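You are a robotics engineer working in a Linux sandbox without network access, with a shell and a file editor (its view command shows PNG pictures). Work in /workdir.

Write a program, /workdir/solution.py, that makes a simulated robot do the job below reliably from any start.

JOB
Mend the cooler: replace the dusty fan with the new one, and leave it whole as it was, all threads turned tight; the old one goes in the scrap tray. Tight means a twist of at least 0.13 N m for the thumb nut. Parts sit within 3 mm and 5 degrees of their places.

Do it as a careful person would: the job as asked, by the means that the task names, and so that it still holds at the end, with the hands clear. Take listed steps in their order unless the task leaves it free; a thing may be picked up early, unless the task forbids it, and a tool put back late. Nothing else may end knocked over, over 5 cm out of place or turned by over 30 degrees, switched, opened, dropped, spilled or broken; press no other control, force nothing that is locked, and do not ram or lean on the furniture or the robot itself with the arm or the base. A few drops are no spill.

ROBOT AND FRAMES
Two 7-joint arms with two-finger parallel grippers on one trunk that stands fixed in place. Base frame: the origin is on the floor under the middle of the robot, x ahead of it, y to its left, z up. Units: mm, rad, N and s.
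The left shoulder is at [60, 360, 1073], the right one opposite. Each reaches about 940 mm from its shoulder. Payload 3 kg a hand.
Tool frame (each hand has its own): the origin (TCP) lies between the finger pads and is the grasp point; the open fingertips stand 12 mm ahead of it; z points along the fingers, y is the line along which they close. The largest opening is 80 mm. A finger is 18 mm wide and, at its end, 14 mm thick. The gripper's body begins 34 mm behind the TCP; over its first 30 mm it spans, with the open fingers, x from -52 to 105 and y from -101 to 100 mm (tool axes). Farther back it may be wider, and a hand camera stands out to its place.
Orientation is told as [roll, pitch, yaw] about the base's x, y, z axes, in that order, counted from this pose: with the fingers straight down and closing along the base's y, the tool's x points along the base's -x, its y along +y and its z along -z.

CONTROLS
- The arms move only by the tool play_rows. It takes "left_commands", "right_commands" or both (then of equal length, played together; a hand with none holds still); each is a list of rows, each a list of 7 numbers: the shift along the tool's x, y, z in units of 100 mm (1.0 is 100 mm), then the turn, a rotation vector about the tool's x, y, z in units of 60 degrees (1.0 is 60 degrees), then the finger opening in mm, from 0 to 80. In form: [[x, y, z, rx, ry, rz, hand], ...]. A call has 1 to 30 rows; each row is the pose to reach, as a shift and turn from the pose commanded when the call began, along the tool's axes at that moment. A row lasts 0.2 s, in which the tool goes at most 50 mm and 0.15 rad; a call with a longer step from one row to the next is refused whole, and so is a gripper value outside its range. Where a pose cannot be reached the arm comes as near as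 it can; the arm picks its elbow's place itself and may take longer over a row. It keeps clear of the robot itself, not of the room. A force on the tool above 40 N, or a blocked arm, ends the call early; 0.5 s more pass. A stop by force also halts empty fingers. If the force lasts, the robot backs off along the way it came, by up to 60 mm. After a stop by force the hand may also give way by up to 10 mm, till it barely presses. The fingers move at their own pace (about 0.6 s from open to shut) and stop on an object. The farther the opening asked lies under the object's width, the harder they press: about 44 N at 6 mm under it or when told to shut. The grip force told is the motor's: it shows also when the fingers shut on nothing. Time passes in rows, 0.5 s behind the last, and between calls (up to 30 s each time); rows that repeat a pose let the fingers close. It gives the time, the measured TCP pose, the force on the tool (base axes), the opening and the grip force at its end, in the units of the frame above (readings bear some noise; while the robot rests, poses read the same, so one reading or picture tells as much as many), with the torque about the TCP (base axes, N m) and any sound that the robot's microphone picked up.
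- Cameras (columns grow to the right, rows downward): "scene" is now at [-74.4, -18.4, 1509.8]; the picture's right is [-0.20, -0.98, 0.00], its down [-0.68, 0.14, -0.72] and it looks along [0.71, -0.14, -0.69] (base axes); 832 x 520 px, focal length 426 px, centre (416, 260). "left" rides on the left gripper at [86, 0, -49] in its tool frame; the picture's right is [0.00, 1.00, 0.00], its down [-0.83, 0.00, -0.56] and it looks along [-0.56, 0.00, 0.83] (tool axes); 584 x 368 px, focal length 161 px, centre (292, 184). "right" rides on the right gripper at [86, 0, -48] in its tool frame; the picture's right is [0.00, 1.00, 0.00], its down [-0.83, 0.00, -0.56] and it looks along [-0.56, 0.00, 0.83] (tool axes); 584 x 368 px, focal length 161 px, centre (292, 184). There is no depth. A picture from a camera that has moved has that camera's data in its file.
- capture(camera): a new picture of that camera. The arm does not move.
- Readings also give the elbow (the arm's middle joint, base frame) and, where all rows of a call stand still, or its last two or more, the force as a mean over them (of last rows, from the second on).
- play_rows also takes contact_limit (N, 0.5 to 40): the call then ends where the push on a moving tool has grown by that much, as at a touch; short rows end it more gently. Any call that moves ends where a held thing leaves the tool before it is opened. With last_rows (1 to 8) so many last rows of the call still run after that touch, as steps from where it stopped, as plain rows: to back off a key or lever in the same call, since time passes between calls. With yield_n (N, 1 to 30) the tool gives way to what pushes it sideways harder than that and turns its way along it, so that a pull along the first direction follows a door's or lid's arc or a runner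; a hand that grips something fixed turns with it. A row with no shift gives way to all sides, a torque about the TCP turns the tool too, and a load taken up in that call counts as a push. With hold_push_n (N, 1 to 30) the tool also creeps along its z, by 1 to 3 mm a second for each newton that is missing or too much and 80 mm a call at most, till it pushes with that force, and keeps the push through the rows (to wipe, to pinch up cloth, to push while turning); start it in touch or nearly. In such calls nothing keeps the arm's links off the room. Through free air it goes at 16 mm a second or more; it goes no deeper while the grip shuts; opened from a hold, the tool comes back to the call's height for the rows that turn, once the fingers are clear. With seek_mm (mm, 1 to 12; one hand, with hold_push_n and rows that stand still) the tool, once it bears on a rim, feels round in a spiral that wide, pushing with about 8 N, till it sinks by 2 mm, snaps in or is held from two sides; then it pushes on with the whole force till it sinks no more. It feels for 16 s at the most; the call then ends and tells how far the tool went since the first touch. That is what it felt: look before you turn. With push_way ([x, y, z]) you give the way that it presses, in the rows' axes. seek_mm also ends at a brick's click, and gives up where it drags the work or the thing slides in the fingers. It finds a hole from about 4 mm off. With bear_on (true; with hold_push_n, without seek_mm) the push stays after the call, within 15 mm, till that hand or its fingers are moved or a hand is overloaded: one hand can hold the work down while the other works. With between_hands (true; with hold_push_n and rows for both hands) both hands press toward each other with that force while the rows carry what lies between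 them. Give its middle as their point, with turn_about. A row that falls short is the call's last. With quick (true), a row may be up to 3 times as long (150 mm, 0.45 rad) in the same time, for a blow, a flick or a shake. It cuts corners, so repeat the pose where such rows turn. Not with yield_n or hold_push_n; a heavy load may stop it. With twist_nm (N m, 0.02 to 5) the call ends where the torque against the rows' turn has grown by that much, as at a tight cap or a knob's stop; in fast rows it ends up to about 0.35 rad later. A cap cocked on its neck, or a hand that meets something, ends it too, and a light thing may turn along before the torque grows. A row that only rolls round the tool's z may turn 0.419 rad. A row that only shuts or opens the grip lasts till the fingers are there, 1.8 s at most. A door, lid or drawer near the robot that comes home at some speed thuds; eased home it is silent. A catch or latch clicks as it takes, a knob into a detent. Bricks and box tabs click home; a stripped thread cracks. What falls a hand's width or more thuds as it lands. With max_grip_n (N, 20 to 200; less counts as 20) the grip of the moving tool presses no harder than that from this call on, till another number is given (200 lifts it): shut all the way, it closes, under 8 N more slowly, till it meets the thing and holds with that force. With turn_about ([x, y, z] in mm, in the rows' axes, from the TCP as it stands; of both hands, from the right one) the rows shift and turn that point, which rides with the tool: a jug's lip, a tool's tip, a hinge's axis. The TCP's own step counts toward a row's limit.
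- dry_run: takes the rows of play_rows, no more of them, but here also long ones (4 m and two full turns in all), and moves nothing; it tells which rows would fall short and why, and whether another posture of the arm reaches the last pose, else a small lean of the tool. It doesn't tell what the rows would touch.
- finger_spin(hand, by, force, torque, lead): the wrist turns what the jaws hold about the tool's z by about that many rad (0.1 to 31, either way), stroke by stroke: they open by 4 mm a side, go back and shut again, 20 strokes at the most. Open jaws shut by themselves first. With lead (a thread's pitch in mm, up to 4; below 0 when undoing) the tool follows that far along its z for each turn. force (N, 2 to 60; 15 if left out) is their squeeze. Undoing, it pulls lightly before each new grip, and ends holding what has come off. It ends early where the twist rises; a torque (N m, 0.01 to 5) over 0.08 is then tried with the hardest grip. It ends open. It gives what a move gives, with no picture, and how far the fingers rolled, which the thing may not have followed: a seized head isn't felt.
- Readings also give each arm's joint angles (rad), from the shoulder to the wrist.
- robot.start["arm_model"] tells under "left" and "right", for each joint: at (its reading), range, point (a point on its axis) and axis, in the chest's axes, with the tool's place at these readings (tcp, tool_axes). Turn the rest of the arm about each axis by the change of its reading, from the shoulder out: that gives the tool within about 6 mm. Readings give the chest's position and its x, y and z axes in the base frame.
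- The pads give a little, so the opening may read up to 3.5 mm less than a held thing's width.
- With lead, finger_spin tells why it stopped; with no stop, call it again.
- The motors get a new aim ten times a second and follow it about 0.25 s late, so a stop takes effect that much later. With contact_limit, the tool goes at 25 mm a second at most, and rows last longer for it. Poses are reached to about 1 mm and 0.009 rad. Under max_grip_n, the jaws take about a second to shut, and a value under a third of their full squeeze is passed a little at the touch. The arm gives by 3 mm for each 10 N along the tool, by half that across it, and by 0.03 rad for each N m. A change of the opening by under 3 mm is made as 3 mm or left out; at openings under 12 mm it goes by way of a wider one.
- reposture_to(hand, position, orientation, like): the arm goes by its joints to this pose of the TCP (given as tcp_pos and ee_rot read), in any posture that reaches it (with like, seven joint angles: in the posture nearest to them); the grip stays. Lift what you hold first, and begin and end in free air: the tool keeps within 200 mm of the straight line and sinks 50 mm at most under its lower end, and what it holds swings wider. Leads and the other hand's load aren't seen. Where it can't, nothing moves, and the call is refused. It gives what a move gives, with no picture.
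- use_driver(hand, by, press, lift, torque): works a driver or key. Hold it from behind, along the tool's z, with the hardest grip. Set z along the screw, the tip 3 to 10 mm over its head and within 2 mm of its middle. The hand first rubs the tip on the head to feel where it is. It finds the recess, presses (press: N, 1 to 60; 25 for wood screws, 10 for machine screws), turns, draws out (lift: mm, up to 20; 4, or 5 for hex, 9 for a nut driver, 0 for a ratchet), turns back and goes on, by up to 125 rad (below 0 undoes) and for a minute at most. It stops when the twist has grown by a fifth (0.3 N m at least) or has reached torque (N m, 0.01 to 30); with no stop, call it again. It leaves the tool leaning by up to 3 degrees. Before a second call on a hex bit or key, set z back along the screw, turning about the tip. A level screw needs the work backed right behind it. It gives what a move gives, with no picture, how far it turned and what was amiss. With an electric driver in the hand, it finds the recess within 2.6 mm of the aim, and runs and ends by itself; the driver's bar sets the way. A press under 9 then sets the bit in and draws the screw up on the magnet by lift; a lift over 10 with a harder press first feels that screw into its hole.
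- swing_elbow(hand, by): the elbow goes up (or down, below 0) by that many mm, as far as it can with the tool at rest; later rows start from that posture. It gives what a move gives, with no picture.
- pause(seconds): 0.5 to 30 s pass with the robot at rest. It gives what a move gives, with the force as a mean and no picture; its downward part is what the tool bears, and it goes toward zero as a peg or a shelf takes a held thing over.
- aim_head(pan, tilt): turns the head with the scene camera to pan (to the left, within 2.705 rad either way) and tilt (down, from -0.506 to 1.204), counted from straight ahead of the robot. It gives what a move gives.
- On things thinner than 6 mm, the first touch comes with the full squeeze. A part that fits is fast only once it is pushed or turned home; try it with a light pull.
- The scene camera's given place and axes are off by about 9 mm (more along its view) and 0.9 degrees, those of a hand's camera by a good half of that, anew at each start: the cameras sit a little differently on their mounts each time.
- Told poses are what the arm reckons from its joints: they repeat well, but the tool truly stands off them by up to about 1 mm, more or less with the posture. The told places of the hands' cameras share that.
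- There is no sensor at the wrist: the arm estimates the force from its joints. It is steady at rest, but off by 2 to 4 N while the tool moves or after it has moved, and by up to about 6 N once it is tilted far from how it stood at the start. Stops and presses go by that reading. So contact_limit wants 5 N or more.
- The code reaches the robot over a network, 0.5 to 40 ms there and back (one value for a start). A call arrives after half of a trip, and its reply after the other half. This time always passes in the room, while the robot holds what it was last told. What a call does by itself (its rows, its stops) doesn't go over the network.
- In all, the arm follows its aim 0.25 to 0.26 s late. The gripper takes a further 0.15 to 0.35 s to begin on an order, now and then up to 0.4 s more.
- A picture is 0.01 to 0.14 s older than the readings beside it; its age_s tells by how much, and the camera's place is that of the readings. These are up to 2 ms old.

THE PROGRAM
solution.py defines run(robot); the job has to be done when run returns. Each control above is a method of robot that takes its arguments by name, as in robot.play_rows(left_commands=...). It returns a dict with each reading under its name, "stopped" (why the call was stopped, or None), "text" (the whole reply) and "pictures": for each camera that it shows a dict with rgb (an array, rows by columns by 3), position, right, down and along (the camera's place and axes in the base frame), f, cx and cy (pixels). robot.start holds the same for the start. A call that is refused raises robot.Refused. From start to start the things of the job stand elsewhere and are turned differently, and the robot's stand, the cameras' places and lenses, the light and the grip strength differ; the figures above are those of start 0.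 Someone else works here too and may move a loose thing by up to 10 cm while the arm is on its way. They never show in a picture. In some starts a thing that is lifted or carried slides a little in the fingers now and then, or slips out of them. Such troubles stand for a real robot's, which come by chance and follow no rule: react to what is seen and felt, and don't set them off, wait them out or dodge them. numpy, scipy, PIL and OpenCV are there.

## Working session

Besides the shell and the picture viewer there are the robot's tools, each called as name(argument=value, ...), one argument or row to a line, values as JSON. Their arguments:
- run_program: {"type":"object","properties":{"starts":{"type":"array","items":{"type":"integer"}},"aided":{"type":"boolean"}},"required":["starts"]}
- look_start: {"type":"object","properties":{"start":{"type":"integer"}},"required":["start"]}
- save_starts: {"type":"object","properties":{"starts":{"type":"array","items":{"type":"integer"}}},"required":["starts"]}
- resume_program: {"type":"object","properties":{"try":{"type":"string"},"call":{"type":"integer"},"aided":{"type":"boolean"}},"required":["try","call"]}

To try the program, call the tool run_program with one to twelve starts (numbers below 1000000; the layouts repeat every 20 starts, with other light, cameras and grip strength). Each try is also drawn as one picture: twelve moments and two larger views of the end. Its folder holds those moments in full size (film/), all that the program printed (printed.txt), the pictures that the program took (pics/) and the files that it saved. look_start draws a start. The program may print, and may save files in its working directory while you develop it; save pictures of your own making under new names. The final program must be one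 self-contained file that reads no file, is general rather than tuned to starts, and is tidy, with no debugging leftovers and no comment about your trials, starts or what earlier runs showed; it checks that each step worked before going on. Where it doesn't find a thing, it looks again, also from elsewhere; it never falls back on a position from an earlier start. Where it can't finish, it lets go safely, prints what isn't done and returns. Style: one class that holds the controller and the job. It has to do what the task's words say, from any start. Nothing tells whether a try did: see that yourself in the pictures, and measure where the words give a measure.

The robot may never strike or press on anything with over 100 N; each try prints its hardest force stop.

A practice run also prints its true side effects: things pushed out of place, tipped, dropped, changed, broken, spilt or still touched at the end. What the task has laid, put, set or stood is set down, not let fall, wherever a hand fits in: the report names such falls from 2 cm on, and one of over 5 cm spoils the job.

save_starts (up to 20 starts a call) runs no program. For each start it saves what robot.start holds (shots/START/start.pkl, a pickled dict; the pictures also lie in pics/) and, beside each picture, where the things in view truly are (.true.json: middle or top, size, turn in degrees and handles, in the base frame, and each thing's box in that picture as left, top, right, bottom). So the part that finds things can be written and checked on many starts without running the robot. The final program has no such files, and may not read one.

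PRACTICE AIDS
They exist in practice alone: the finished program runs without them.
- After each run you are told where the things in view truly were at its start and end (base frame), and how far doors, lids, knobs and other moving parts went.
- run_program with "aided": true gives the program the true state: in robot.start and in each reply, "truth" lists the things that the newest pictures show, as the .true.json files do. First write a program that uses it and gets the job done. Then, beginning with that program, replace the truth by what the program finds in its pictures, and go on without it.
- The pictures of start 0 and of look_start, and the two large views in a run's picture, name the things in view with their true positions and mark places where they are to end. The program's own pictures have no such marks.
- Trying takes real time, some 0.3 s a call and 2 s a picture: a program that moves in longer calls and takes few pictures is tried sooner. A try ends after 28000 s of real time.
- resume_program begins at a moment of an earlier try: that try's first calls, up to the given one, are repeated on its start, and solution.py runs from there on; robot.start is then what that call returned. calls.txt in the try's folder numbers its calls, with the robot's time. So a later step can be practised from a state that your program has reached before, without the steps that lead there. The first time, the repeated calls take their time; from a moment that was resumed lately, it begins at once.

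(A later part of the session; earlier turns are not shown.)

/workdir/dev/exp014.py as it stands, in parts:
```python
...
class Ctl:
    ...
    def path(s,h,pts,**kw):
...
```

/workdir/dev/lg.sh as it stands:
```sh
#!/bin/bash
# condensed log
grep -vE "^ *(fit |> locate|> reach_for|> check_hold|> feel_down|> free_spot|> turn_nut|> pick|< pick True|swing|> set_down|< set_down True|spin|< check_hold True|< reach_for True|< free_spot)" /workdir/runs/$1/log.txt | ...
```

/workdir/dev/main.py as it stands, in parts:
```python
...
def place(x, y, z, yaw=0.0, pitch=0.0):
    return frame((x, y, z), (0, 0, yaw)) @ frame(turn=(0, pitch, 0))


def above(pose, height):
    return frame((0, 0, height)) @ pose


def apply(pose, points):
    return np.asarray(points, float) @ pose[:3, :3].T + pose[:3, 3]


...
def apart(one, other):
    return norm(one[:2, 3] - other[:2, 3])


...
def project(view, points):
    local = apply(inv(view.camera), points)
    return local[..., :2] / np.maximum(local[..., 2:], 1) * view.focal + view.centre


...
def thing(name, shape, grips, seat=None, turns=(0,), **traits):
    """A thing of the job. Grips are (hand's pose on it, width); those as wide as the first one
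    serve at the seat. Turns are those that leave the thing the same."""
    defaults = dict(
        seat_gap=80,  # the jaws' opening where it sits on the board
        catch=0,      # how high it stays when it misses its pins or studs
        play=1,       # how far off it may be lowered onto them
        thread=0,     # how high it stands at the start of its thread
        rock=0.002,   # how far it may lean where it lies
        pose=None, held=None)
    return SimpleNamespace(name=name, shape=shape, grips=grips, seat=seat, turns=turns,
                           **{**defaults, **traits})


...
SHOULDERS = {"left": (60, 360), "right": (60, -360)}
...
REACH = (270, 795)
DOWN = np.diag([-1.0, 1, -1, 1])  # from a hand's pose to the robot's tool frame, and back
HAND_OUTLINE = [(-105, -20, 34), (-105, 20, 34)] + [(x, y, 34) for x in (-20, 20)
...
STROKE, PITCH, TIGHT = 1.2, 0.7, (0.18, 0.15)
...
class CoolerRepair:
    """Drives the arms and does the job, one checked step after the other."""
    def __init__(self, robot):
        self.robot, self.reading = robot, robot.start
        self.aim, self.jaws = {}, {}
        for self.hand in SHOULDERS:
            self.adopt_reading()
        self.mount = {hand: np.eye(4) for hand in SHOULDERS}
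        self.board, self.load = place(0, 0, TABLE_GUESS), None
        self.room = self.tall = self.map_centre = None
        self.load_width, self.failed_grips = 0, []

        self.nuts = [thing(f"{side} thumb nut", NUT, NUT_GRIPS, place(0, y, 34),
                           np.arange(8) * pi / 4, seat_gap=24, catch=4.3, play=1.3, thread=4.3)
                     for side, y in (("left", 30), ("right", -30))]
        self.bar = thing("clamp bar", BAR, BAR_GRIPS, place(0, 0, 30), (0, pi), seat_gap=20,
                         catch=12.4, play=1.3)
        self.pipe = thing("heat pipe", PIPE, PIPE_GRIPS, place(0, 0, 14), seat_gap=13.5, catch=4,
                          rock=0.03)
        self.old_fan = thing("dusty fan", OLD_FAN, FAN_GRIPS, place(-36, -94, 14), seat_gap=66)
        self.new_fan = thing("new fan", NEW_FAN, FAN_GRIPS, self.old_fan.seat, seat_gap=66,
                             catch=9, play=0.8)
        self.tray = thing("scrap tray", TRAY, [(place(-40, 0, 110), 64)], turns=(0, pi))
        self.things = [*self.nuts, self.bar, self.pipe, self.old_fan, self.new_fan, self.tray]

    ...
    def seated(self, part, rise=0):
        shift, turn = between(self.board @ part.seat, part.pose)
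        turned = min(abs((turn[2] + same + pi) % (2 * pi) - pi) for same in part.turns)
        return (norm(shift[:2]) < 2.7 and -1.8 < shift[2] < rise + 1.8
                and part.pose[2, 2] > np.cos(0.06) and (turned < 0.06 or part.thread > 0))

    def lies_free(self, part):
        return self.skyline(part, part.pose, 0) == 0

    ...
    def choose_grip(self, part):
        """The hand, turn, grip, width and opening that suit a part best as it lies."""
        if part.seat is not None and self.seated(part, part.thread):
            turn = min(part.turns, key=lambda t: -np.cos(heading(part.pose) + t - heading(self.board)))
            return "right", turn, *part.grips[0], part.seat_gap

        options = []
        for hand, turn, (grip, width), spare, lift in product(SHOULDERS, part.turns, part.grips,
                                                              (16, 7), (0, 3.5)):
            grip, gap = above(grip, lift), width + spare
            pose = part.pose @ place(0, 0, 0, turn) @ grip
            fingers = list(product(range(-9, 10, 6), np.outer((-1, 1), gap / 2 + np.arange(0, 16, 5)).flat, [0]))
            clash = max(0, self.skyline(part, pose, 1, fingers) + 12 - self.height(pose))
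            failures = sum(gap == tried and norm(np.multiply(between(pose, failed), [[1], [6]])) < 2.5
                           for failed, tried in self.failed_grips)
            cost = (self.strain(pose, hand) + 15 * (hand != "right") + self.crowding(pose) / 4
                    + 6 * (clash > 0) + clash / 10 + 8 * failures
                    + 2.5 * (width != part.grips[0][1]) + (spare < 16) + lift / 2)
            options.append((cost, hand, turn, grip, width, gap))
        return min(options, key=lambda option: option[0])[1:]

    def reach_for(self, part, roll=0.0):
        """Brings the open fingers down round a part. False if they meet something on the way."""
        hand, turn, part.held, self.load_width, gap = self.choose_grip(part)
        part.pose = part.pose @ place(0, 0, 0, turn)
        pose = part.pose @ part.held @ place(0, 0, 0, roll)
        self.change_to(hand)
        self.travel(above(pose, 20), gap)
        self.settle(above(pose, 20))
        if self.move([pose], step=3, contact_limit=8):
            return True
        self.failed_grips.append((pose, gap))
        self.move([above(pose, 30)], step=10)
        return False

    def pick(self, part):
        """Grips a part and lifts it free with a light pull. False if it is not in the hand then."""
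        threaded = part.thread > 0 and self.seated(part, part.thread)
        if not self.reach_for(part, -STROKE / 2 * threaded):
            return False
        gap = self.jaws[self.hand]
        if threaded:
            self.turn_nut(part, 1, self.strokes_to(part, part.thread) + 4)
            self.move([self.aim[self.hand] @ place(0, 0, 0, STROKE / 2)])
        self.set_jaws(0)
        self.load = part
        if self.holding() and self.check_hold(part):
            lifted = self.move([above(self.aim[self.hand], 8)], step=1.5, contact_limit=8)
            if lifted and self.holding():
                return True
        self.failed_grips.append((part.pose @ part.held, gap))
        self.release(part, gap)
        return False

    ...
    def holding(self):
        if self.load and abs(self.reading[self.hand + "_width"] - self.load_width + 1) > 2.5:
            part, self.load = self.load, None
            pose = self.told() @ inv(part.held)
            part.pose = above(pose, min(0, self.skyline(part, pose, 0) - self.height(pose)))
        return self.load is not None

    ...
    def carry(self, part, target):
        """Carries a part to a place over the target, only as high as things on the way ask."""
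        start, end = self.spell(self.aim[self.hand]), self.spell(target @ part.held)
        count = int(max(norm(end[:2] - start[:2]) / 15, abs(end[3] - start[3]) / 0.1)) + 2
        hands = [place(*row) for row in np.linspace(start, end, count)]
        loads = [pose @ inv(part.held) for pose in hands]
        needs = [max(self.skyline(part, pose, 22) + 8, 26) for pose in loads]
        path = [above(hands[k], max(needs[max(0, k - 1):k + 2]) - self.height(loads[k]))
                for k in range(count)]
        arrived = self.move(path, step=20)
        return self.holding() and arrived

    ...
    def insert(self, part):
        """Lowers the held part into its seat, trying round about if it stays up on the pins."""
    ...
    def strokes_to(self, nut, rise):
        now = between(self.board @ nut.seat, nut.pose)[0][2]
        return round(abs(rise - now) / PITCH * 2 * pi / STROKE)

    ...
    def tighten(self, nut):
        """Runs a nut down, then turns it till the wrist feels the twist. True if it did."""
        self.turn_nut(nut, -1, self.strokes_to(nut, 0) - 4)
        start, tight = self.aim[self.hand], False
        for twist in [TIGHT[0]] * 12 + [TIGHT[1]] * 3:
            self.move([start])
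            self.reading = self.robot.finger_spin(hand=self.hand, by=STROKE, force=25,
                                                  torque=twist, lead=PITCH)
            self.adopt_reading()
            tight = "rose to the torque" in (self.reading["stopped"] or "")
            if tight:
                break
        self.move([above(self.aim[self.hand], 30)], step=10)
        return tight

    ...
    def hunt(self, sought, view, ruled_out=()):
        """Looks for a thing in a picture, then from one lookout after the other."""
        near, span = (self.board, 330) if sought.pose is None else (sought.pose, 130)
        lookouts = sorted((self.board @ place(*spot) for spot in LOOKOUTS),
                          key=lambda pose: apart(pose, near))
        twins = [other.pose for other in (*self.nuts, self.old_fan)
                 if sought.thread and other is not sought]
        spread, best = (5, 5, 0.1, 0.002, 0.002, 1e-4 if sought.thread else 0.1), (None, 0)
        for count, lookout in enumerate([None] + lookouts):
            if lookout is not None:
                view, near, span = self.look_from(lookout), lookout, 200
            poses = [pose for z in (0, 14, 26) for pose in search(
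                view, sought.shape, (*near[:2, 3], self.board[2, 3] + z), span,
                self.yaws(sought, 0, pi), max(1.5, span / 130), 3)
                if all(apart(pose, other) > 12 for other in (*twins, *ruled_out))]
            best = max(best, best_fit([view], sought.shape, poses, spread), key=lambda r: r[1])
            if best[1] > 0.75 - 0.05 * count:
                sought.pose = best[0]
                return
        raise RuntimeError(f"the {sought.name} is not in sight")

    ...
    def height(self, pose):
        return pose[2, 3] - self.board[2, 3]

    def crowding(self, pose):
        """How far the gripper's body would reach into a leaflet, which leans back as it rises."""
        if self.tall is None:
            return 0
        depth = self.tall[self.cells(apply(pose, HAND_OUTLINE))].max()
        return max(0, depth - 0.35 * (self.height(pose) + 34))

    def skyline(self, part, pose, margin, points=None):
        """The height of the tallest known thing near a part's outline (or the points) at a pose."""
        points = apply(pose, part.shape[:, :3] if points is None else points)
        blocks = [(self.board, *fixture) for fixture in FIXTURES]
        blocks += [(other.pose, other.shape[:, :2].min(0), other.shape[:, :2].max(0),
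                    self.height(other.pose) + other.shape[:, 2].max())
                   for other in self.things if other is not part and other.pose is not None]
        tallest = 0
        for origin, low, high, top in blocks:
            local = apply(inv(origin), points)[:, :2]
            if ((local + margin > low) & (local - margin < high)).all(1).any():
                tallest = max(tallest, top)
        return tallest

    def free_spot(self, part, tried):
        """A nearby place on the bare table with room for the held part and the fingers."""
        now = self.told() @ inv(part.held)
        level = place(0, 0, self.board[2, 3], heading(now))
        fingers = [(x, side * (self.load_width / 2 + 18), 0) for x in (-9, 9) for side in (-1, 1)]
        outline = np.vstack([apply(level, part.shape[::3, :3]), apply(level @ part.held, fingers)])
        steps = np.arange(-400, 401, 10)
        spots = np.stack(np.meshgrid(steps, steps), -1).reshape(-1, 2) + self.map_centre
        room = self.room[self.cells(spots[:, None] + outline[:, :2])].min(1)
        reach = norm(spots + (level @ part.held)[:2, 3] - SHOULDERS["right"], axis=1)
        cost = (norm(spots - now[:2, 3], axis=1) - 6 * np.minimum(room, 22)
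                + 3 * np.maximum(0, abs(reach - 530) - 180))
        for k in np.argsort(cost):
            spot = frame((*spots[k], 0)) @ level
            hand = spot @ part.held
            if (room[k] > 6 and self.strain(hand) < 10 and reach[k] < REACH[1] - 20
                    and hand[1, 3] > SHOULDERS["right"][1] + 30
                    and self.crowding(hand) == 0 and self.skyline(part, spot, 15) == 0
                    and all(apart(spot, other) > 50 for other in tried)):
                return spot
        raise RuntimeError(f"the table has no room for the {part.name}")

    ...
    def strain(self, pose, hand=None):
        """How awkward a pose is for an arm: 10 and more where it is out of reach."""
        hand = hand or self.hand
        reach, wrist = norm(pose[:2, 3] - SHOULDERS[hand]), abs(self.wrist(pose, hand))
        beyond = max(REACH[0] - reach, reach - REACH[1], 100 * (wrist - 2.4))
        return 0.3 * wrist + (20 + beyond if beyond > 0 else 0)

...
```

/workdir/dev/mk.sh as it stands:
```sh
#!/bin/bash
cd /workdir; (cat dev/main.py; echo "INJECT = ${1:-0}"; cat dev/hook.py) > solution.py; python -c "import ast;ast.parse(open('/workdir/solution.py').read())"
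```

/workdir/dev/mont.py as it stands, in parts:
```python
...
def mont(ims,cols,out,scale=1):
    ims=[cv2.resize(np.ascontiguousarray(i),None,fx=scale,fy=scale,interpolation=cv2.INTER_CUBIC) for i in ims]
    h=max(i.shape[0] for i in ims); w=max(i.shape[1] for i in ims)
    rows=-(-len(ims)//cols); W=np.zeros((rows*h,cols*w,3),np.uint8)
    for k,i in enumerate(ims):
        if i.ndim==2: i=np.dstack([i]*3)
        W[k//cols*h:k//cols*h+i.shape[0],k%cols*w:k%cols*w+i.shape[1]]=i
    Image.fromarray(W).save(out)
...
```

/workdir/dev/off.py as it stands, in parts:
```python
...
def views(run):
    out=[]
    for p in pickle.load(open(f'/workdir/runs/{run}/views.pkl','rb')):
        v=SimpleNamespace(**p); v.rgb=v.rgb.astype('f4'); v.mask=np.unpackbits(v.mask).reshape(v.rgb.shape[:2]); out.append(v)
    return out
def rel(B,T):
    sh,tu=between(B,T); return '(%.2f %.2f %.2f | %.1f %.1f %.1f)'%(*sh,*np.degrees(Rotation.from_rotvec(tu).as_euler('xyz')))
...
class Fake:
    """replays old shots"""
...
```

```bash
cd /workdir && cat > /tmp/t12.py <<'E'
import sys; sys.path.insert(0,'/workdir/dev')
from off import *
def crop(v,p,r=30,size=360):
    c=project(v,apply(v.board,[p]))[0]; z=size/2/r; M=np.array([[z,0,size/2-z*c[0]],[0,z,size/2-z*c[1]]]); return cv2.warpAffine(((v.rgb/255)**.75*255).astype('u1'),M,(size,size),flags=cv2.INTER_CUBIC)
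if __name__=='__main__':
  ims=[]
  V=views('019_start7'); ims+=[crop(v,(77,20,6)) for v in V[-2:]]
  V=views('019_start14'); ims+=[crop(v,(54,78,6)) for v in V[-2:]]
  V=views('019_start15'); ims+=[crop(v,(-1,50,26),40) for v in V[-2:]]
  V=views('019_start19'); ims+=[crop(v,(58,41,13),70) for v in V[-2:]]
  mont(ims,4,'v/d.png')
E
python /tmp/t12.py; for s in 1 6 8; do grep -c "spin 0.1" runs/017_start$s/log.txt; grep -E "turn_nut.* -1|< tighten" runs/017_start$s/log.txt; done
```

```text
5
     > turn_nut right thumb nut -1 30 t=561
   < tighten True 
     > turn_nut left thumb nut -1 28 t=731
   < tighten True 
8
     > turn_nut right thumb nut -1 30 t=568
   < tighten True 
     > turn_nut left thumb nut -1 26 t=718
   < tighten True 
7
     > turn_nut right thumb nut -1 27 t=579
   < tighten True 
     > turn_nut left thumb nut -1 28 t=758
   < tighten True 
```

View /workdir/v/d.png

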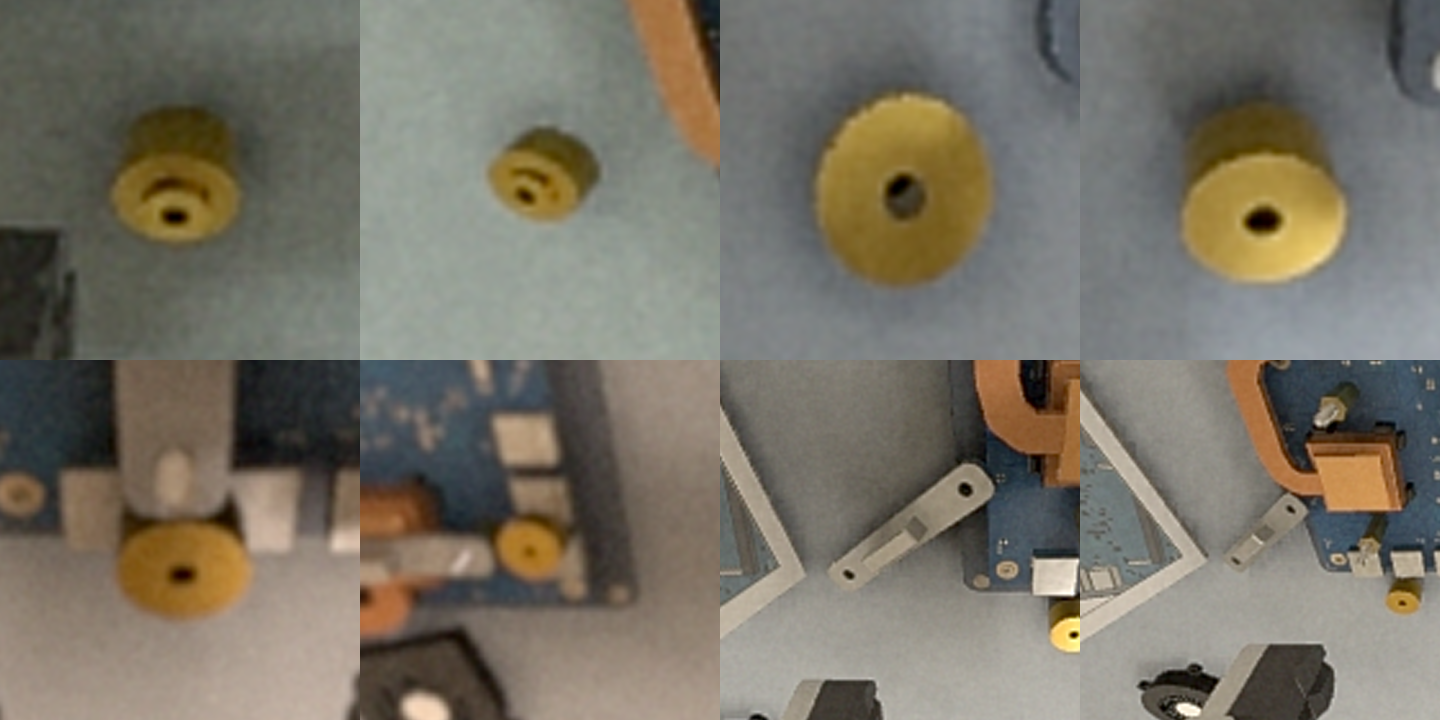

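```bash
cd /workdir && python - <<'E'
s=open('dev/main.py').read()
def rep(a,b):
    global s
    assert s.count(a)==1,(a,s.count(a))
    s=s.replace(a,b)
def block(a,b,new):
    global s
    i=s.index(a); j=s.index(b,i); s=s[:i]+new+s[j:]
block('        options = []\n','    def reach_for','''        options = []
        for hand, turn, (grip, width), spare, lift in product(SHOULDERS, part.turns, part.grips,
                                                              (16, 7), (0, 3.5, 7)):
            if lift < grip[2, 3] - 12 + 9 - max(part.shape[:, 2].max(), 12) + 12:
                pass
''')
block('        options = []\n','    def reach_for','''        options = []
        for hand, turn, (grip, width), spare, lift in product(SHOULDERS, part.turns, part.grips,
                                                              (16, 7), (0, 3.5, 6.5)):
            grip, gap = above(grip, lift), width + spare
            if grip[2, 3] - FINGERTIP > part.top - 2.9:
                continue
            pose = part.pose @ place(0, 0, 0, turn) @ grip
            fingers = [(x, side * (gap / 2 + y), -FINGERTIP)
                       for x, y, side in product((-9, -3, 3, 9), (0, 5, 10, 15), (-1, 1))]
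            tops = self.skyline(part, pose, 1, fingers)
            clash = np.clip(tops - self.height(pose) + FINGERTIP, 0, 10).mean()
            failures = sum(3 + 6 * (gap == tried and pose[2, 3] < failed[2, 3] + 2)
                           for failed, tried in self.failed_grips
                           if apart(pose, failed) < 5 and abs(pose[:2, 1] @ failed[:2, 1]) > 0.9)
            cost = (self.strain(pose, hand) + 15 * (hand != "right") + self.crowding(pose) / 4
                    + 3 * (clash > 0) + 4 * clash + failures
                    + 2.5 * (width != part.grips[0][1]) + (spare < 16) + lift / 3)
            options.append((cost, hand, turn, grip, width, gap))
        return min(options, key=lambda option: option[0])[1:]

''')
rep('''        seat_gap=80,  # the jaws' opening where it sits on the board
''','''        top=12,       # how high it is
        seat_gap=80,  # the jaws' opening where it sits on the board
''')
rep('np.arange(8) * pi / 4, seat_gap=24, catch=4.3, play=1.3, thread=4.3)','np.arange(8) * pi / 4, top=13, seat_gap=24, catch=4.3, play=1.3,\n                           thread=4.3)')
rep('''place(0, 0, 14), seat_gap=13.5, catch=4,
                          rock=0.03)''','''place(0, 0, 14), top=16, seat_gap=13.5,
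                          catch=4, rock=0.03)''')
rep('64)], turns=(0, pi))','64)], turns=(0, pi), top=21)')
rep('''            if grip[2, 3] - FINGERTIP > part.top - 2.9:
''','''            if lift > 0 and grip[2, 3] - FINGERTIP > part.top - 2.9:
''')
rep('DOWN = np.diag','FINGERTIP = 12\nDOWN = np.diag')
rep('''"""The height of the tallest known thing near a part's outline (or the points) at a pose."""''','''"""For a part's outline (or the points) at a pose: the height of the known things near."""''')
rep('self.height(other.pose) + other.shape[:, 2].max())','self.height(other.pose) + other.top)')
block('        tallest = 0\n','    def free_spot','''        tops = np.zeros(len(points))
        for origin, low, high, top in blocks:
            local = apply(inv(origin), points)[:, :2]
            near = ((local + margin > low) & (local - margin < high)).all(1)
            tops = np.maximum(tops, near * top)
        return tops

''')
rep('return self.skyline(part, part.pose, 0) == 0','return not self.skyline(part, part.pose, 0).any()')
rep('min(0, self.skyline(part, pose, 0) - self.height(pose))','min(0, np.median(self.skyline(part, pose, 0)) - self.height(pose))')
rep('self.skyline(part, pose, 22) + 8','self.skyline(part, pose, 20).max() + 8')
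rep('self.skyline(part, spot, 15) == 0','not self.skyline(part, spot, 15).any()')
rep('self.strokes_to(part, part.thread) + 4)','self.strokes_to(part, part.thread) + 7)')
rep('''        if not self.reach_for(part, -STROKE / 2 * threaded):''','''        if threaded and self.seated(part):
            part.pose[2, 3] = (self.board @ part.seat)[2, 3]
        if not self.reach_for(part, -STROKE / 2 * threaded):''')
rep('[TIGHT[0]] * 12','[TIGHT[0]] * 18')
open('dev/main.py','w').write(s)
E
grep -n "skyline" dev/main.py; dev/mk.sh 1; cat > /tmp/t13.py <<'E'
import sys; sys.path.insert(0,'/workdir/dev')
from off import *
import time
V=views('019_start19'); v=V[25]; c=CoolerRepair(Fake()); c.board=v.board; c.hand='right'
for t in c.things: t.pose=v.poses[t.name]
print(rel(c.board,c.nuts[1].pose))
for k in range(4):
    t0=time.time(); hand,turn,grip,w,gap=c.choose_grip(c.nuts[1]); p=c.nuts[1].pose@place(0,0,0,turn)@grip; print(hand,rel(c.board,p),gap,time.time()-t0); c.failed_grips.append((p,gap))
for t in c.things: print(t.name,c.choose_grip(t)[3:],c.lies_free(t))
E
python /tmp/t13.py; grep -A12 "locate right thumb nut t=3[0-9][0-9]" runs/019_start19/log.txt | grep -E "reach_for T" ; grep -B1 -A3 "reach_for True" runs/019_start19/log.txt | sed -n 13,20p
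```

```text
438:        return not self.skyline(part, part.pose, 0).any()
461:            tops = self.skyline(part, pose, 1, fingers)
519:            part.pose = above(pose, min(0, np.median(self.skyline(part, pose, 0)) - self.height(pose)))
533:        needs = [max(self.skyline(part, pose, 20).max() + 8, 26) for pose in loads]
804:    def skyline(self, part, pose, margin, points=None):
835:                    and self.crowding(hand) == 0 and not self.skyline(part, spot, 15).any()
(-27.36 21.69 13.45 | 0.1 -0.0 90.0)
right (-27.34 21.68 34.25 | 0.0 0.1 0.0) 34 0.04220294952392578
right (-27.34 21.68 34.25 | 0.0 0.1 0.0) 25 0.04226422309875488
right (-27.34 21.68 34.25 | 0.0 -0.1 135.0) 25 0.04437756538391113
right (-27.34 21.68 34.25 | 0.0 -0.1 135.0) 34 0.042583465576171875
left thumb nut (18, 34) True
right thumb nut (18, 34) False
clamp bar (6, 20) False
heat pipe (9, 13.5) False
dusty fan (54, 66) False
new fan (54, 70) True
scrap tray (64, 80) True
     < reach_for True ('right', '(-26.9 22.0 33.1 | 0.1 0.0 -179.8)')
     > reach_for right thumb nut -0.00 t=407
     < reach_for True ('right', '(-26.9 22.0 33.1 | 0.1 0.0 -179.8)')
     > check_hold right thumb nut t=412
       fit [37] (-27.1 21.4 14.2 | 0.0 -0.0 90.2) q 1.00
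     < check_hold True (16.8, 44.1, '(-26.7 21.8 14.2 | 0.0 0.0 90.2)')
--
     > reach_for clamp bar -0.00 t=441
     < reach_for True ('right', '(0.9 0.3 47.5 | -0.1 -0.4 90.0)')
```

run_program(
  starts=[7,14,15,19],
  aided=true,
)

```text
start 7: the program ran to its end; ended at 564 s after 311 calls; force stops 0; side effects: none; picture: runs/020_start7/film.png
truly, at the start (base frame, mm): new fan middle [583.0, 162.0, 746.0], turned -35.0 degrees; copper heat pipe middle [548.0, -131.0, 762.0], turned -90.0 degrees; clamp bar middle [540.0, -78.0, 777.0], turned -90.0 degrees; thumb nut middle [540.0, -48.0, 781.0], turned -90.0 degrees; thumb nut middle [540.0, -108.0, 781.0], turned -90.0 degrees; dusty fan middle [504.0, -172.0, 760.0], turned -90.0 degrees; scrap tray top [547.0, -345.0, 744.0], turned -90.0 degrees; scrap tray middle [547.0, -345.0, 751.0], turned -90.0 degrees; plug block middle [537.0, 265.0, 750.0], turned -82.0 degrees; rubber foot middle [467.0, 265.0, 746.0], turned -81.0 degrees; battery cover middle [487.0, 345.0, 750.0], turned 2.0 degrees; leaflet middle [758.0, -242.0, 873.0], turned -98.0 degrees; rubber foot middle [407.0, 265.0, 746.0], turned -95.0 degrees
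truly, at the end (base frame, mm): new fan middle [583.0, 162.0, 746.0], turned -35.0 degrees; copper heat pipe middle [548.0, -131.0, 762.0], turned -90.0 degrees; clamp bar middle [546.0, 5.0, 750.0], turned 97.0 degrees; thumb nut middle [541.0, 63.0, 746.0], turned 83.0 degrees; thumb nut middle [598.0, 13.0, 749.0], turned 108.0 degrees; dusty fan middle [504.0, -172.0, 760.0], turned -90.0 degrees; scrap tray top [547.0, -345.0, 744.0], turned -90.0 degrees; scrap tray middle [547.0, -345.0, 751.0], turned -90.0 degrees; battery cell middle [395.0, 450.0, 753.0], turned -180.0 degrees; leaflet middle [758.0, -242.0, 873.0], turned -98.0 degrees; battery cover middle [487.0, 345.0, 750.0], turned 2.0 degrees; rubber foot middle [407.0, 265.0, 746.0], turned -95.0 degrees; protection board middle [442.0, 550.0, 753.0], turned -90.0 degrees; rubber foot middle [467.0, 265.0, 746.0], turned -81.0 degrees; cell holder middle [403.0, 550.0, 745.0], turned -90.0 degrees; plug block middle [537.0, 265.0, 750.0], turned -82.0 degrees
Stopped: the clamp bar could not be measured. Not done: take off the clamp bar; take off the heat pipe; put the dusty fan in the scrap tray; fit the new fan; fit the heat pipe; fit the clamp bar; tighten the right thumb nut; tighten the left thumb nut; check the whole.

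start 14: the program ran to its end; ended at 287 s after 160 calls; force stops 2, the hardest at 40 N; side effects: none; picture: runs/020_start14/film.png
truly, at the start (base frame, mm): new fan middle [334.0, -219.0, 746.0], turned 15.0 degrees; copper heat pipe middle [498.0, -131.0, 762.0], turned -90.0 degrees; clamp bar middle [490.0, -78.0, 777.0], turned -90.0 degrees; thumb nut middle [490.0, -48.0, 781.0], turned -90.0 degrees; thumb nut middle [490.0, -108.0, 781.0], turned -90.0 degrees; dusty fan middle [454.0, -172.0, 760.0], turned -90.0 degrees; scrap tray top [497.0, -345.0, 744.0], turned -90.0 degrees; scrap tray middle [497.0, -345.0, 751.0], turned -90.0 degrees; leaflet middle [756.0, -68.0, 873.0], turned -94.0 degrees; plug block middle [487.0, 265.0, 750.0], turned -82.0 degrees; rubber foot middle [417.0, 265.0, 746.0], turned -81.0 degrees; rubber foot middle [357.0, 265.0, 746.0], turned -95.0 degrees; battery cover middle [437.0, 345.0, 750.0], turned 2.0 degrees
truly, at the end (base frame, mm): new fan middle [334.0, -219.0, 746.0], turned 15.0 degrees; copper heat pipe middle [498.0, -131.0, 762.0], turned -90.0 degrees; clamp bar middle [490.0, -78.0, 777.0], turned -90.0 degrees; thumb nut middle [502.0, 262.0, 749.0], turned -89.0 degrees; thumb nut middle [490.0, -108.0, 781.0], turned -90.0 degrees; dusty fan middle [454.0, -172.0, 760.0], turned -90.0 degrees; scrap tray top [497.0, -345.0, 744.0], turned -90.0 degrees; scrap tray middle [497.0, -345.0, 751.0], turned -90.0 degrees; battery cover middle [437.0, 345.0, 750.0], turned 2.0 degrees; battery cell middle [345.0, 450.0, 753.0], turned -180.0 degrees; protection board middle [392.0, 550.0, 753.0], turned -90.0 degrees; rubber foot middle [417.0, 265.0, 746.0], turned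 -81.0 degrees; rubber foot middle [357.0, 265.0, 746.0], turned -95.0 degrees; plug block middle [485.0, 273.0, 750.0], turned -62.0 degrees; cell holder middle [353.0, 550.0, 745.0], turned -90.0 degrees; leaflet middle [756.0, -68.0, 873.0], turned -94.0 degrees
Stopped: the arm met something on its way. Not done: take off the left thumb nut; take off the right thumb nut; take off the clamp bar; take off the heat pipe; put the dusty fan in the scrap tray; fit the new fan; fit the heat pipe; fit the clamp bar; tighten the right thumb nut; tighten the left thumb nut; check the whole.

start 15: the program ran to its end; ended at 430 s after 250 calls; force stops 0; side effects: none; picture: runs/020_start15/film.png
truly, at the start (base frame, mm): new fan middle [623.0, -146.0, 746.0], turned 102.0 degrees; copper heat pipe middle [548.0, -181.0, 762.0], turned -90.0 degrees; clamp bar middle [540.0, -128.0, 777.0], turned -90.0 degrees; thumb nut middle [540.0, -98.0, 781.0], turned -90.0 degrees; thumb nut middle [540.0, -158.0, 781.0], turned -90.0 degrees; dusty fan middle [504.0, -222.0, 760.0], turned -90.0 degrees; scrap tray top [547.0, -395.0, 744.0], turned -90.0 degrees; rubber foot middle [407.0, 215.0, 746.0], turned -95.0 degrees; rubber foot middle [467.0, 215.0, 746.0], turned -81.0 degrees; plug block middle [537.0, 215.0, 750.0], turned -82.0 degrees; scrap tray middle [547.0, -395.0, 751.0], turned -90.0 degrees; battery cover middle [487.0, 295.0, 750.0], turned 2.0 degrees
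truly, at the end (base frame, mm): new fan middle [659.0, -196.0, 746.0], turned 131.0 degrees; copper heat pipe middle [548.0, -181.0, 762.0], turned -90.0 degrees; clamp bar middle [540.0, -128.0, 777.0], turned -90.0 degrees; thumb nut middle [542.0, -53.0, 749.0], turned -156.0 degrees; thumb nut middle [540.0, -158.0, 781.0], turned -90.0 degrees; dusty fan middle [504.0, -222.0, 760.0], turned -90.0 degrees; scrap tray top [547.0, -395.0, 744.0], turned -90.0 degrees; scrap tray middle [547.0, -395.0, 751.0], turned -90.0 degrees; battery cell middle [395.0, 400.0, 753.0], turned 180.0 degrees; protection board middle [442.0, 500.0, 753.0], turned -90.0 degrees; cell holder middle [403.0, 500.0, 745.0], turned -90.0 degrees; battery cover middle [487.0, 295.0, 750.0], turned 2.0 degrees; rubber foot middle [407.0, 215.0, 746.0], turned -95.0 degrees; rubber foot middle [467.0, 215.0, 746.0], turned -81.0 degrees; leaflet middle [834.0, -293.0, 873.0], turned -97.0 degrees; plug block middle [537.0, 215.0, 750.0], turned -82.0 degrees
Stopped: the left thumb nut could not be measured. Not done: take off the left thumb nut; take off the right thumb nut; take off the clamp bar; take off the heat pipe; put the dusty fan in the scrap tray; fit the new fan; fit the heat pipe; fit the clamp bar; tighten the right thumb nut; tighten the left thumb nut; check the whole.

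start 19: the program ran to its end; ended at 979 s after 720 calls; force stops 2, the hardest at 40 N; side effects: none; picture: runs/020_start19/film.png
truly, at the start (base frame, mm): new fan middle [698.0, 60.0, 746.0], turned 24.0 degrees; copper heat pipe middle [548.0, -181.0, 762.0], turned -90.0 degrees; clamp bar middle [540.0, -128.0, 777.0], turned -90.0 degrees; thumb nut middle [540.0, -98.0, 781.0], turned -90.0 degrees; thumb nut middle [540.0, -158.0, 781.0], turned -90.0 degrees; dusty fan middle [504.0, -222.0, 760.0], turned -90.0 degrees; scrap tray top [547.0, -395.0, 744.0], turned -90.0 degrees; plug block middle [537.0, 215.0, 750.0], turned -82.0 degrees; rubber foot middle [467.0, 215.0, 746.0], turned -81.0 degrees; rubber foot middle [407.0, 215.0, 746.0], turned -95.0 degrees; battery cover middle [487.0, 295.0, 750.0], turned 2.0 degrees; scrap tray middle [547.0, -395.0, 751.0], turned -90.0 degrees; battery cell middle [395.0, 400.0, 753.0], turned -180.0 degrees; leaflet middle [759.0, -262.0, 873.0], turned -83.0 degrees
truly, at the end (base frame, mm): new fan middle [504.0, -221.0, 760.0], turned -90.0 degrees; copper heat pipe middle [548.0, -181.0, 762.0], turned -90.0 degrees; clamp bar middle [540.0, -128.0, 777.0], turned -89.0 degrees; thumb nut middle [545.0, -9.0, 749.0], turned 5.0 degrees; thumb nut middle [578.0, -40.0, 749.0], turned -64.0 degrees; dusty fan middle [547.0, -396.0, 750.0], turned -179.0 degrees; scrap tray top [547.0, -395.0, 744.0], turned -90.0 degrees; scrap tray middle [547.0, -395.0, 751.0], turned -90.0 degrees; battery cell middle [395.0, 400.0, 753.0], turned -180.0 degrees; leaflet middle [753.0, -368.0, 873.0], turned -75.0 degrees; protection board middle [442.0, 500.0, 753.0], turned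 -90.0 degrees; cell holder middle [403.0, 500.0, 745.0], turned -90.0 degrees; battery cover middle [487.0, 295.0, 750.0], turned 2.0 degrees; rubber foot middle [407.0, 215.0, 746.0], turned -95.0 degrees; rubber foot middle [467.0, 215.0, 746.0], turned -81.0 degrees; plug block middle [537.0, 215.0, 750.0], turned -82.0 degrees
Stopped: the arm met something on its way. Not done: tighten the right thumb nut; tighten the left thumb nut; check the whole.
```

```bash
cd /workdir; for s in 7 14 15 19; do echo == $s; dev/lg.sh 020_start$s 150 | sed -n '/DROP/,$p' | grep -E "DROP|truth|^!!|False|^< hunt|^> (take|put|screw|scrap)" | grep -v set_down | head -${N:-22}; done
```

```text
== 7
!! DROP ('left thumb nut', np.False_) (-0.1 83.4 30.0 | -0.0 0.0 -0.1)
truth [([-1.1, 86.7, 5.8], 173.0, 0), ([-0.1, -29.3, 40.8], 0.0, 0)]
> take_off right thumb nut t=180
!! DROP ('right thumb nut', np.False_) (36.3 13.7 51.0 | 0.0 0.0 -0.0)
truth [([-1.1, 86.7, 5.8], 173.0, 0), ([65.9, 67.7, 8.8], 18.0, 90)]
< hunt  ('(-9.4 76.2 14.0 | -0.0 0.0 -0.0)', [([-1.1, 86.7, 5.8], 173.0, 0), ([57.9, 91.7, 8.8], 198.0, 90)])
> take_off clamp bar t=349
!! DROP ('clamp bar', np.False_) (-21.7 50.4 51.0 | -0.0 0.0 -0.0)
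truth [([6.9, 83.7, 9.8], 186.0, 161)]
< hunt  ('(13.6 84.7 0.2 | -0.0 -0.1 18.5)', [([5.9, 83.7, 9.8], 187.0, 162)])
< hunt  ('(-1.2 86.6 25.9 | 0.0 0.0 15.5)', [([5.9, 83.7, 9.8], 187.0, 162)])
< hunt  ('(-81.8 22.6 26.0 | -0.0 -0.0 -0.3)', [([5.9, 83.7, 9.8], 187.0, 162)])
< hunt  ('(-83.3 8.5 26.0 | -0.0 0.0 -0.3)', [([5.9, 83.7, 9.8], 187.0, 162)])
< hunt  ('(-0.3 67.6 26.0 | 0.1 0.0 20.9)', [([5.9, 83.7, 9.8], 187.0, 162)])
< hunt  ('(-79.8 -10.6 14.0 | -0.0 -0.0 -0.2)', [([5.9, 83.7, 9.8], 187.0, 162)])
< hunt  ('(-73.4 2.7 0.0 | 0.0 -0.1 -0.8)', [([5.9, 83.7, 9.8], 187.0, 162)])
< hunt  ('(21.6 -96.3 0.0 | -0.0 0.0 0.1)', [([5.9, 83.7, 9.8], 187.0, 162)])
< hunt  ('(18.7 -75.4 0.0 | -0.0 -0.0 0.2)', [([5.9, 83.7, 9.8], 187.0, 162)])
== 14
!! DROP ('left thumb nut', np.False_) (-0.1 70.0 51.0 | 0.0 0.0 0.0)
truth [([12.0, 339.2, 8.3], 1.0, 90), ([0.0, -30.8, 40.3], 0.0, 0)]
< hunt  ('(14.8 -28.5 14.0 | 0.0 -0.0 -0.0)', [([12.0, 339.2, 8.3], 1.0, 90), ([0.0, -30.8, 40.3], 0.0, 0)])
< hunt  ('(-18.9 3.2 26.0 | -0.0 0.0 -0.0)', [([12.0, 339.2, 8.3], 1.0, 90), ([0.0, -30.8, 40.3], 0.0, 0)])
< hunt  ('(-27.5 53.6 -0.0 | -0.0 0.0 -0.0)', [([12.0, 339.2, 8.3], 1.0, 90), ([0.0, -30.8, 40.3], 0.0, 0)])
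< hunt  ('(12.8 47.8 -0.0 | 0.0 0.0 0.0)', [([12.0, 339.2, 8.3], 1.0, 90), ([0.0, -30.8, 40.3], 0.0, 0)])
< hunt  ('(-7.8 48.1 -0.0 | 0.0 0.0 0.0)', [([12.0, 339.2, 8.3], 1.0, 90), ([0.0, -30.8, 40.3], 0.0, 0)])
!! call 155 stopped in row 3 (right hand): the force on the tool passed its limit at 40 N (the readings are from after the stop); the commanded pose i
!! call 157 stopped in row 4 (right hand): the force on the tool passed its limit at 40 N (the readings are from after the stop); the commanded pose i
!! short 159 (10.0 -212.8 309.3 | 0.0 0.0 -0.0) (10.5 -210.0 310.8 | -0.4 0.4 -0.0) [0.278, -0.278, -0.108, 2.424, -0.042, 1.004, 0.197]
== 15
!! DROP ('left thumb nut', np.False_) (0.1 56.6 51.0 | -0.0 0.0 -0.0)
truth [([1.9, 75.4, 9.0], -66.0, 96), ([-0.1, -29.6, 41.0], 0.0, 0)]
< hunt  ('(14.7 -28.8 14.0 | 0.0 -0.0 -0.0)', [([1.9, 75.4, 9.0], -66.0, 96), ([-0.1, -29.6, 41.0], 0.0, 0)])
< hunt  ('(-27.6 53.7 -0.0 | -0.0 0.0 -0.0)', [([1.9, 75.4, 9.0], -66.0, 96), ([-0.1, -29.6, 41.0], 0.0, 0)])
< hunt  ('(-7.1 47.7 0.0 | -0.0 0.0 -0.0)', [([1.9, 75.4, 9.0], -66.0, 96), ([-0.1, -29.6, 41.0], 0.0, 0)])
< hunt  ('(82.4 -16.5 -0.0 | 0.0 0.0 0.0)', [([1.9, 75.4, 9.0], -66.0, 96), ([-0.1, -29.6, 41.0], 0.0, 0)])
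< hunt  ('(13.3 47.9 0.0 | -0.0 0.0 -0.0)', [([1.9, 75.4, 9.0], -66.0, 96), ([-0.1, -29.6, 41.0], 0.0, 0)])
< hunt  ('(13.1 -49.3 14.0 | -0.1 -0.0 0.0)', [([1.9, 75.4, 9.0], -66.0, 96), ([-0.1, -29.6, 41.0], 0.0, 0)])
< hunt  ('(117.4 -69.3 -0.0 | -0.0 0.0 -0.0)', [([1.9, 75.4, 9.0], -66.0, 96), ([-0.1, -29.6, 41.0], 0.0, 0)])
< hunt  ('(12.5 -10.5 14.0 | 0.1 -0.0 -0.0)', [([1.9, 75.4, 9.0], -66.0, 96), ([-0.1, -29.6, 41.0], 0.0, 0)])
< hunt  ('(25.7 -19.8 14.0 | 0.0 -0.0 -0.0)', [([1.9, 75.4, 9.0], -66.0, 96), ([-0.1, -29.6, 41.0], 0.0, 0)])
< hunt  ('(42.4 -12.3 0.0 | 0.0 -0.0 -0.0)', [([1.9, 75.4, 9.0], -66.0, 96), ([-0.1, -29.6, 41.0], 0.0, 0)])
== 19
!! DROP ('left thumb nut', np.False_) (0.0 83.1 30.0 | 0.0 0.0 -0.2)
truth [([0.1, 82.9, 5.2], 177.0, 0), ([-0.9, -30.1, 40.2], 0.0, 0)]
> take_off right thumb nut t=195
!! DROP ('right thumb nut', np.False_) (19.2 7.9 51.0 | 0.0 0.0 0.0)
truth [([0.1, 82.9, 5.2], 177.0, 0), ([38.1, 85.9, 8.2], 31.0, 90)]
< hunt  ('(-7.9 74.1 14.0 | -0.0 0.0 -0.0)', [([0.1, 82.9, 5.2], 177.0, 0), ([36.1, 88.9, 8.2], 31.0, 90)])
< reach_for False ('right', '(0.3 83.1 44.1 | 0.3 0.1 90.1)')
< pick False 
> take_off clamp bar t=385
!! DROP ('clamp bar', np.False_) (-109.1 0.1 28.0 | 0.0 0.0 0.2)
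truth [([-105.9, -0.1, 5.2], 0.0, 0)]
< hunt  ('(-104.7 0.1 0.1 | 0.1 -0.0 0.2)', [([-105.9, -0.1, 5.2], 0.0, 0)])
> take_off heat pipe t=421
!! DROP ('heat pipe', np.False_) (-83.4 96.4 30.0 | 0.2 0.0 -0.2)
truth [([-89.9, 49.9, 15.2], -1.0, 8)]
> scrap dusty fan t=468
!! DROP ('dusty fan', np.False_) (-18.3 -166.7 35.0 | -0.0 -0.2 0.1)
truth [([-16.9, -175.1, 8.2], -3.0, 6)]
> put_on new fan t=536
< hunt  ('(158.5 188.0 -0.1 | 0.1 -0.1 114.3)', [([157.1, 187.9, 5.2], 114.0, 0)])
!! DROP ('new fan', np.True_) (88.8 87.1 26.0 | 0.0 0.1 74.5)
truth [([90.1, 89.9, 5.2], 76.0, 0)]
```

```bash
cd /workdir && sed -i 's/if best\[1\] > 0.75 - 0.05 \* count:/if best[1] > max(0.75 - 0.05 * count, 0.55):/' dev/main.py && dev/mk.sh 0
```

```text
(no output)
```

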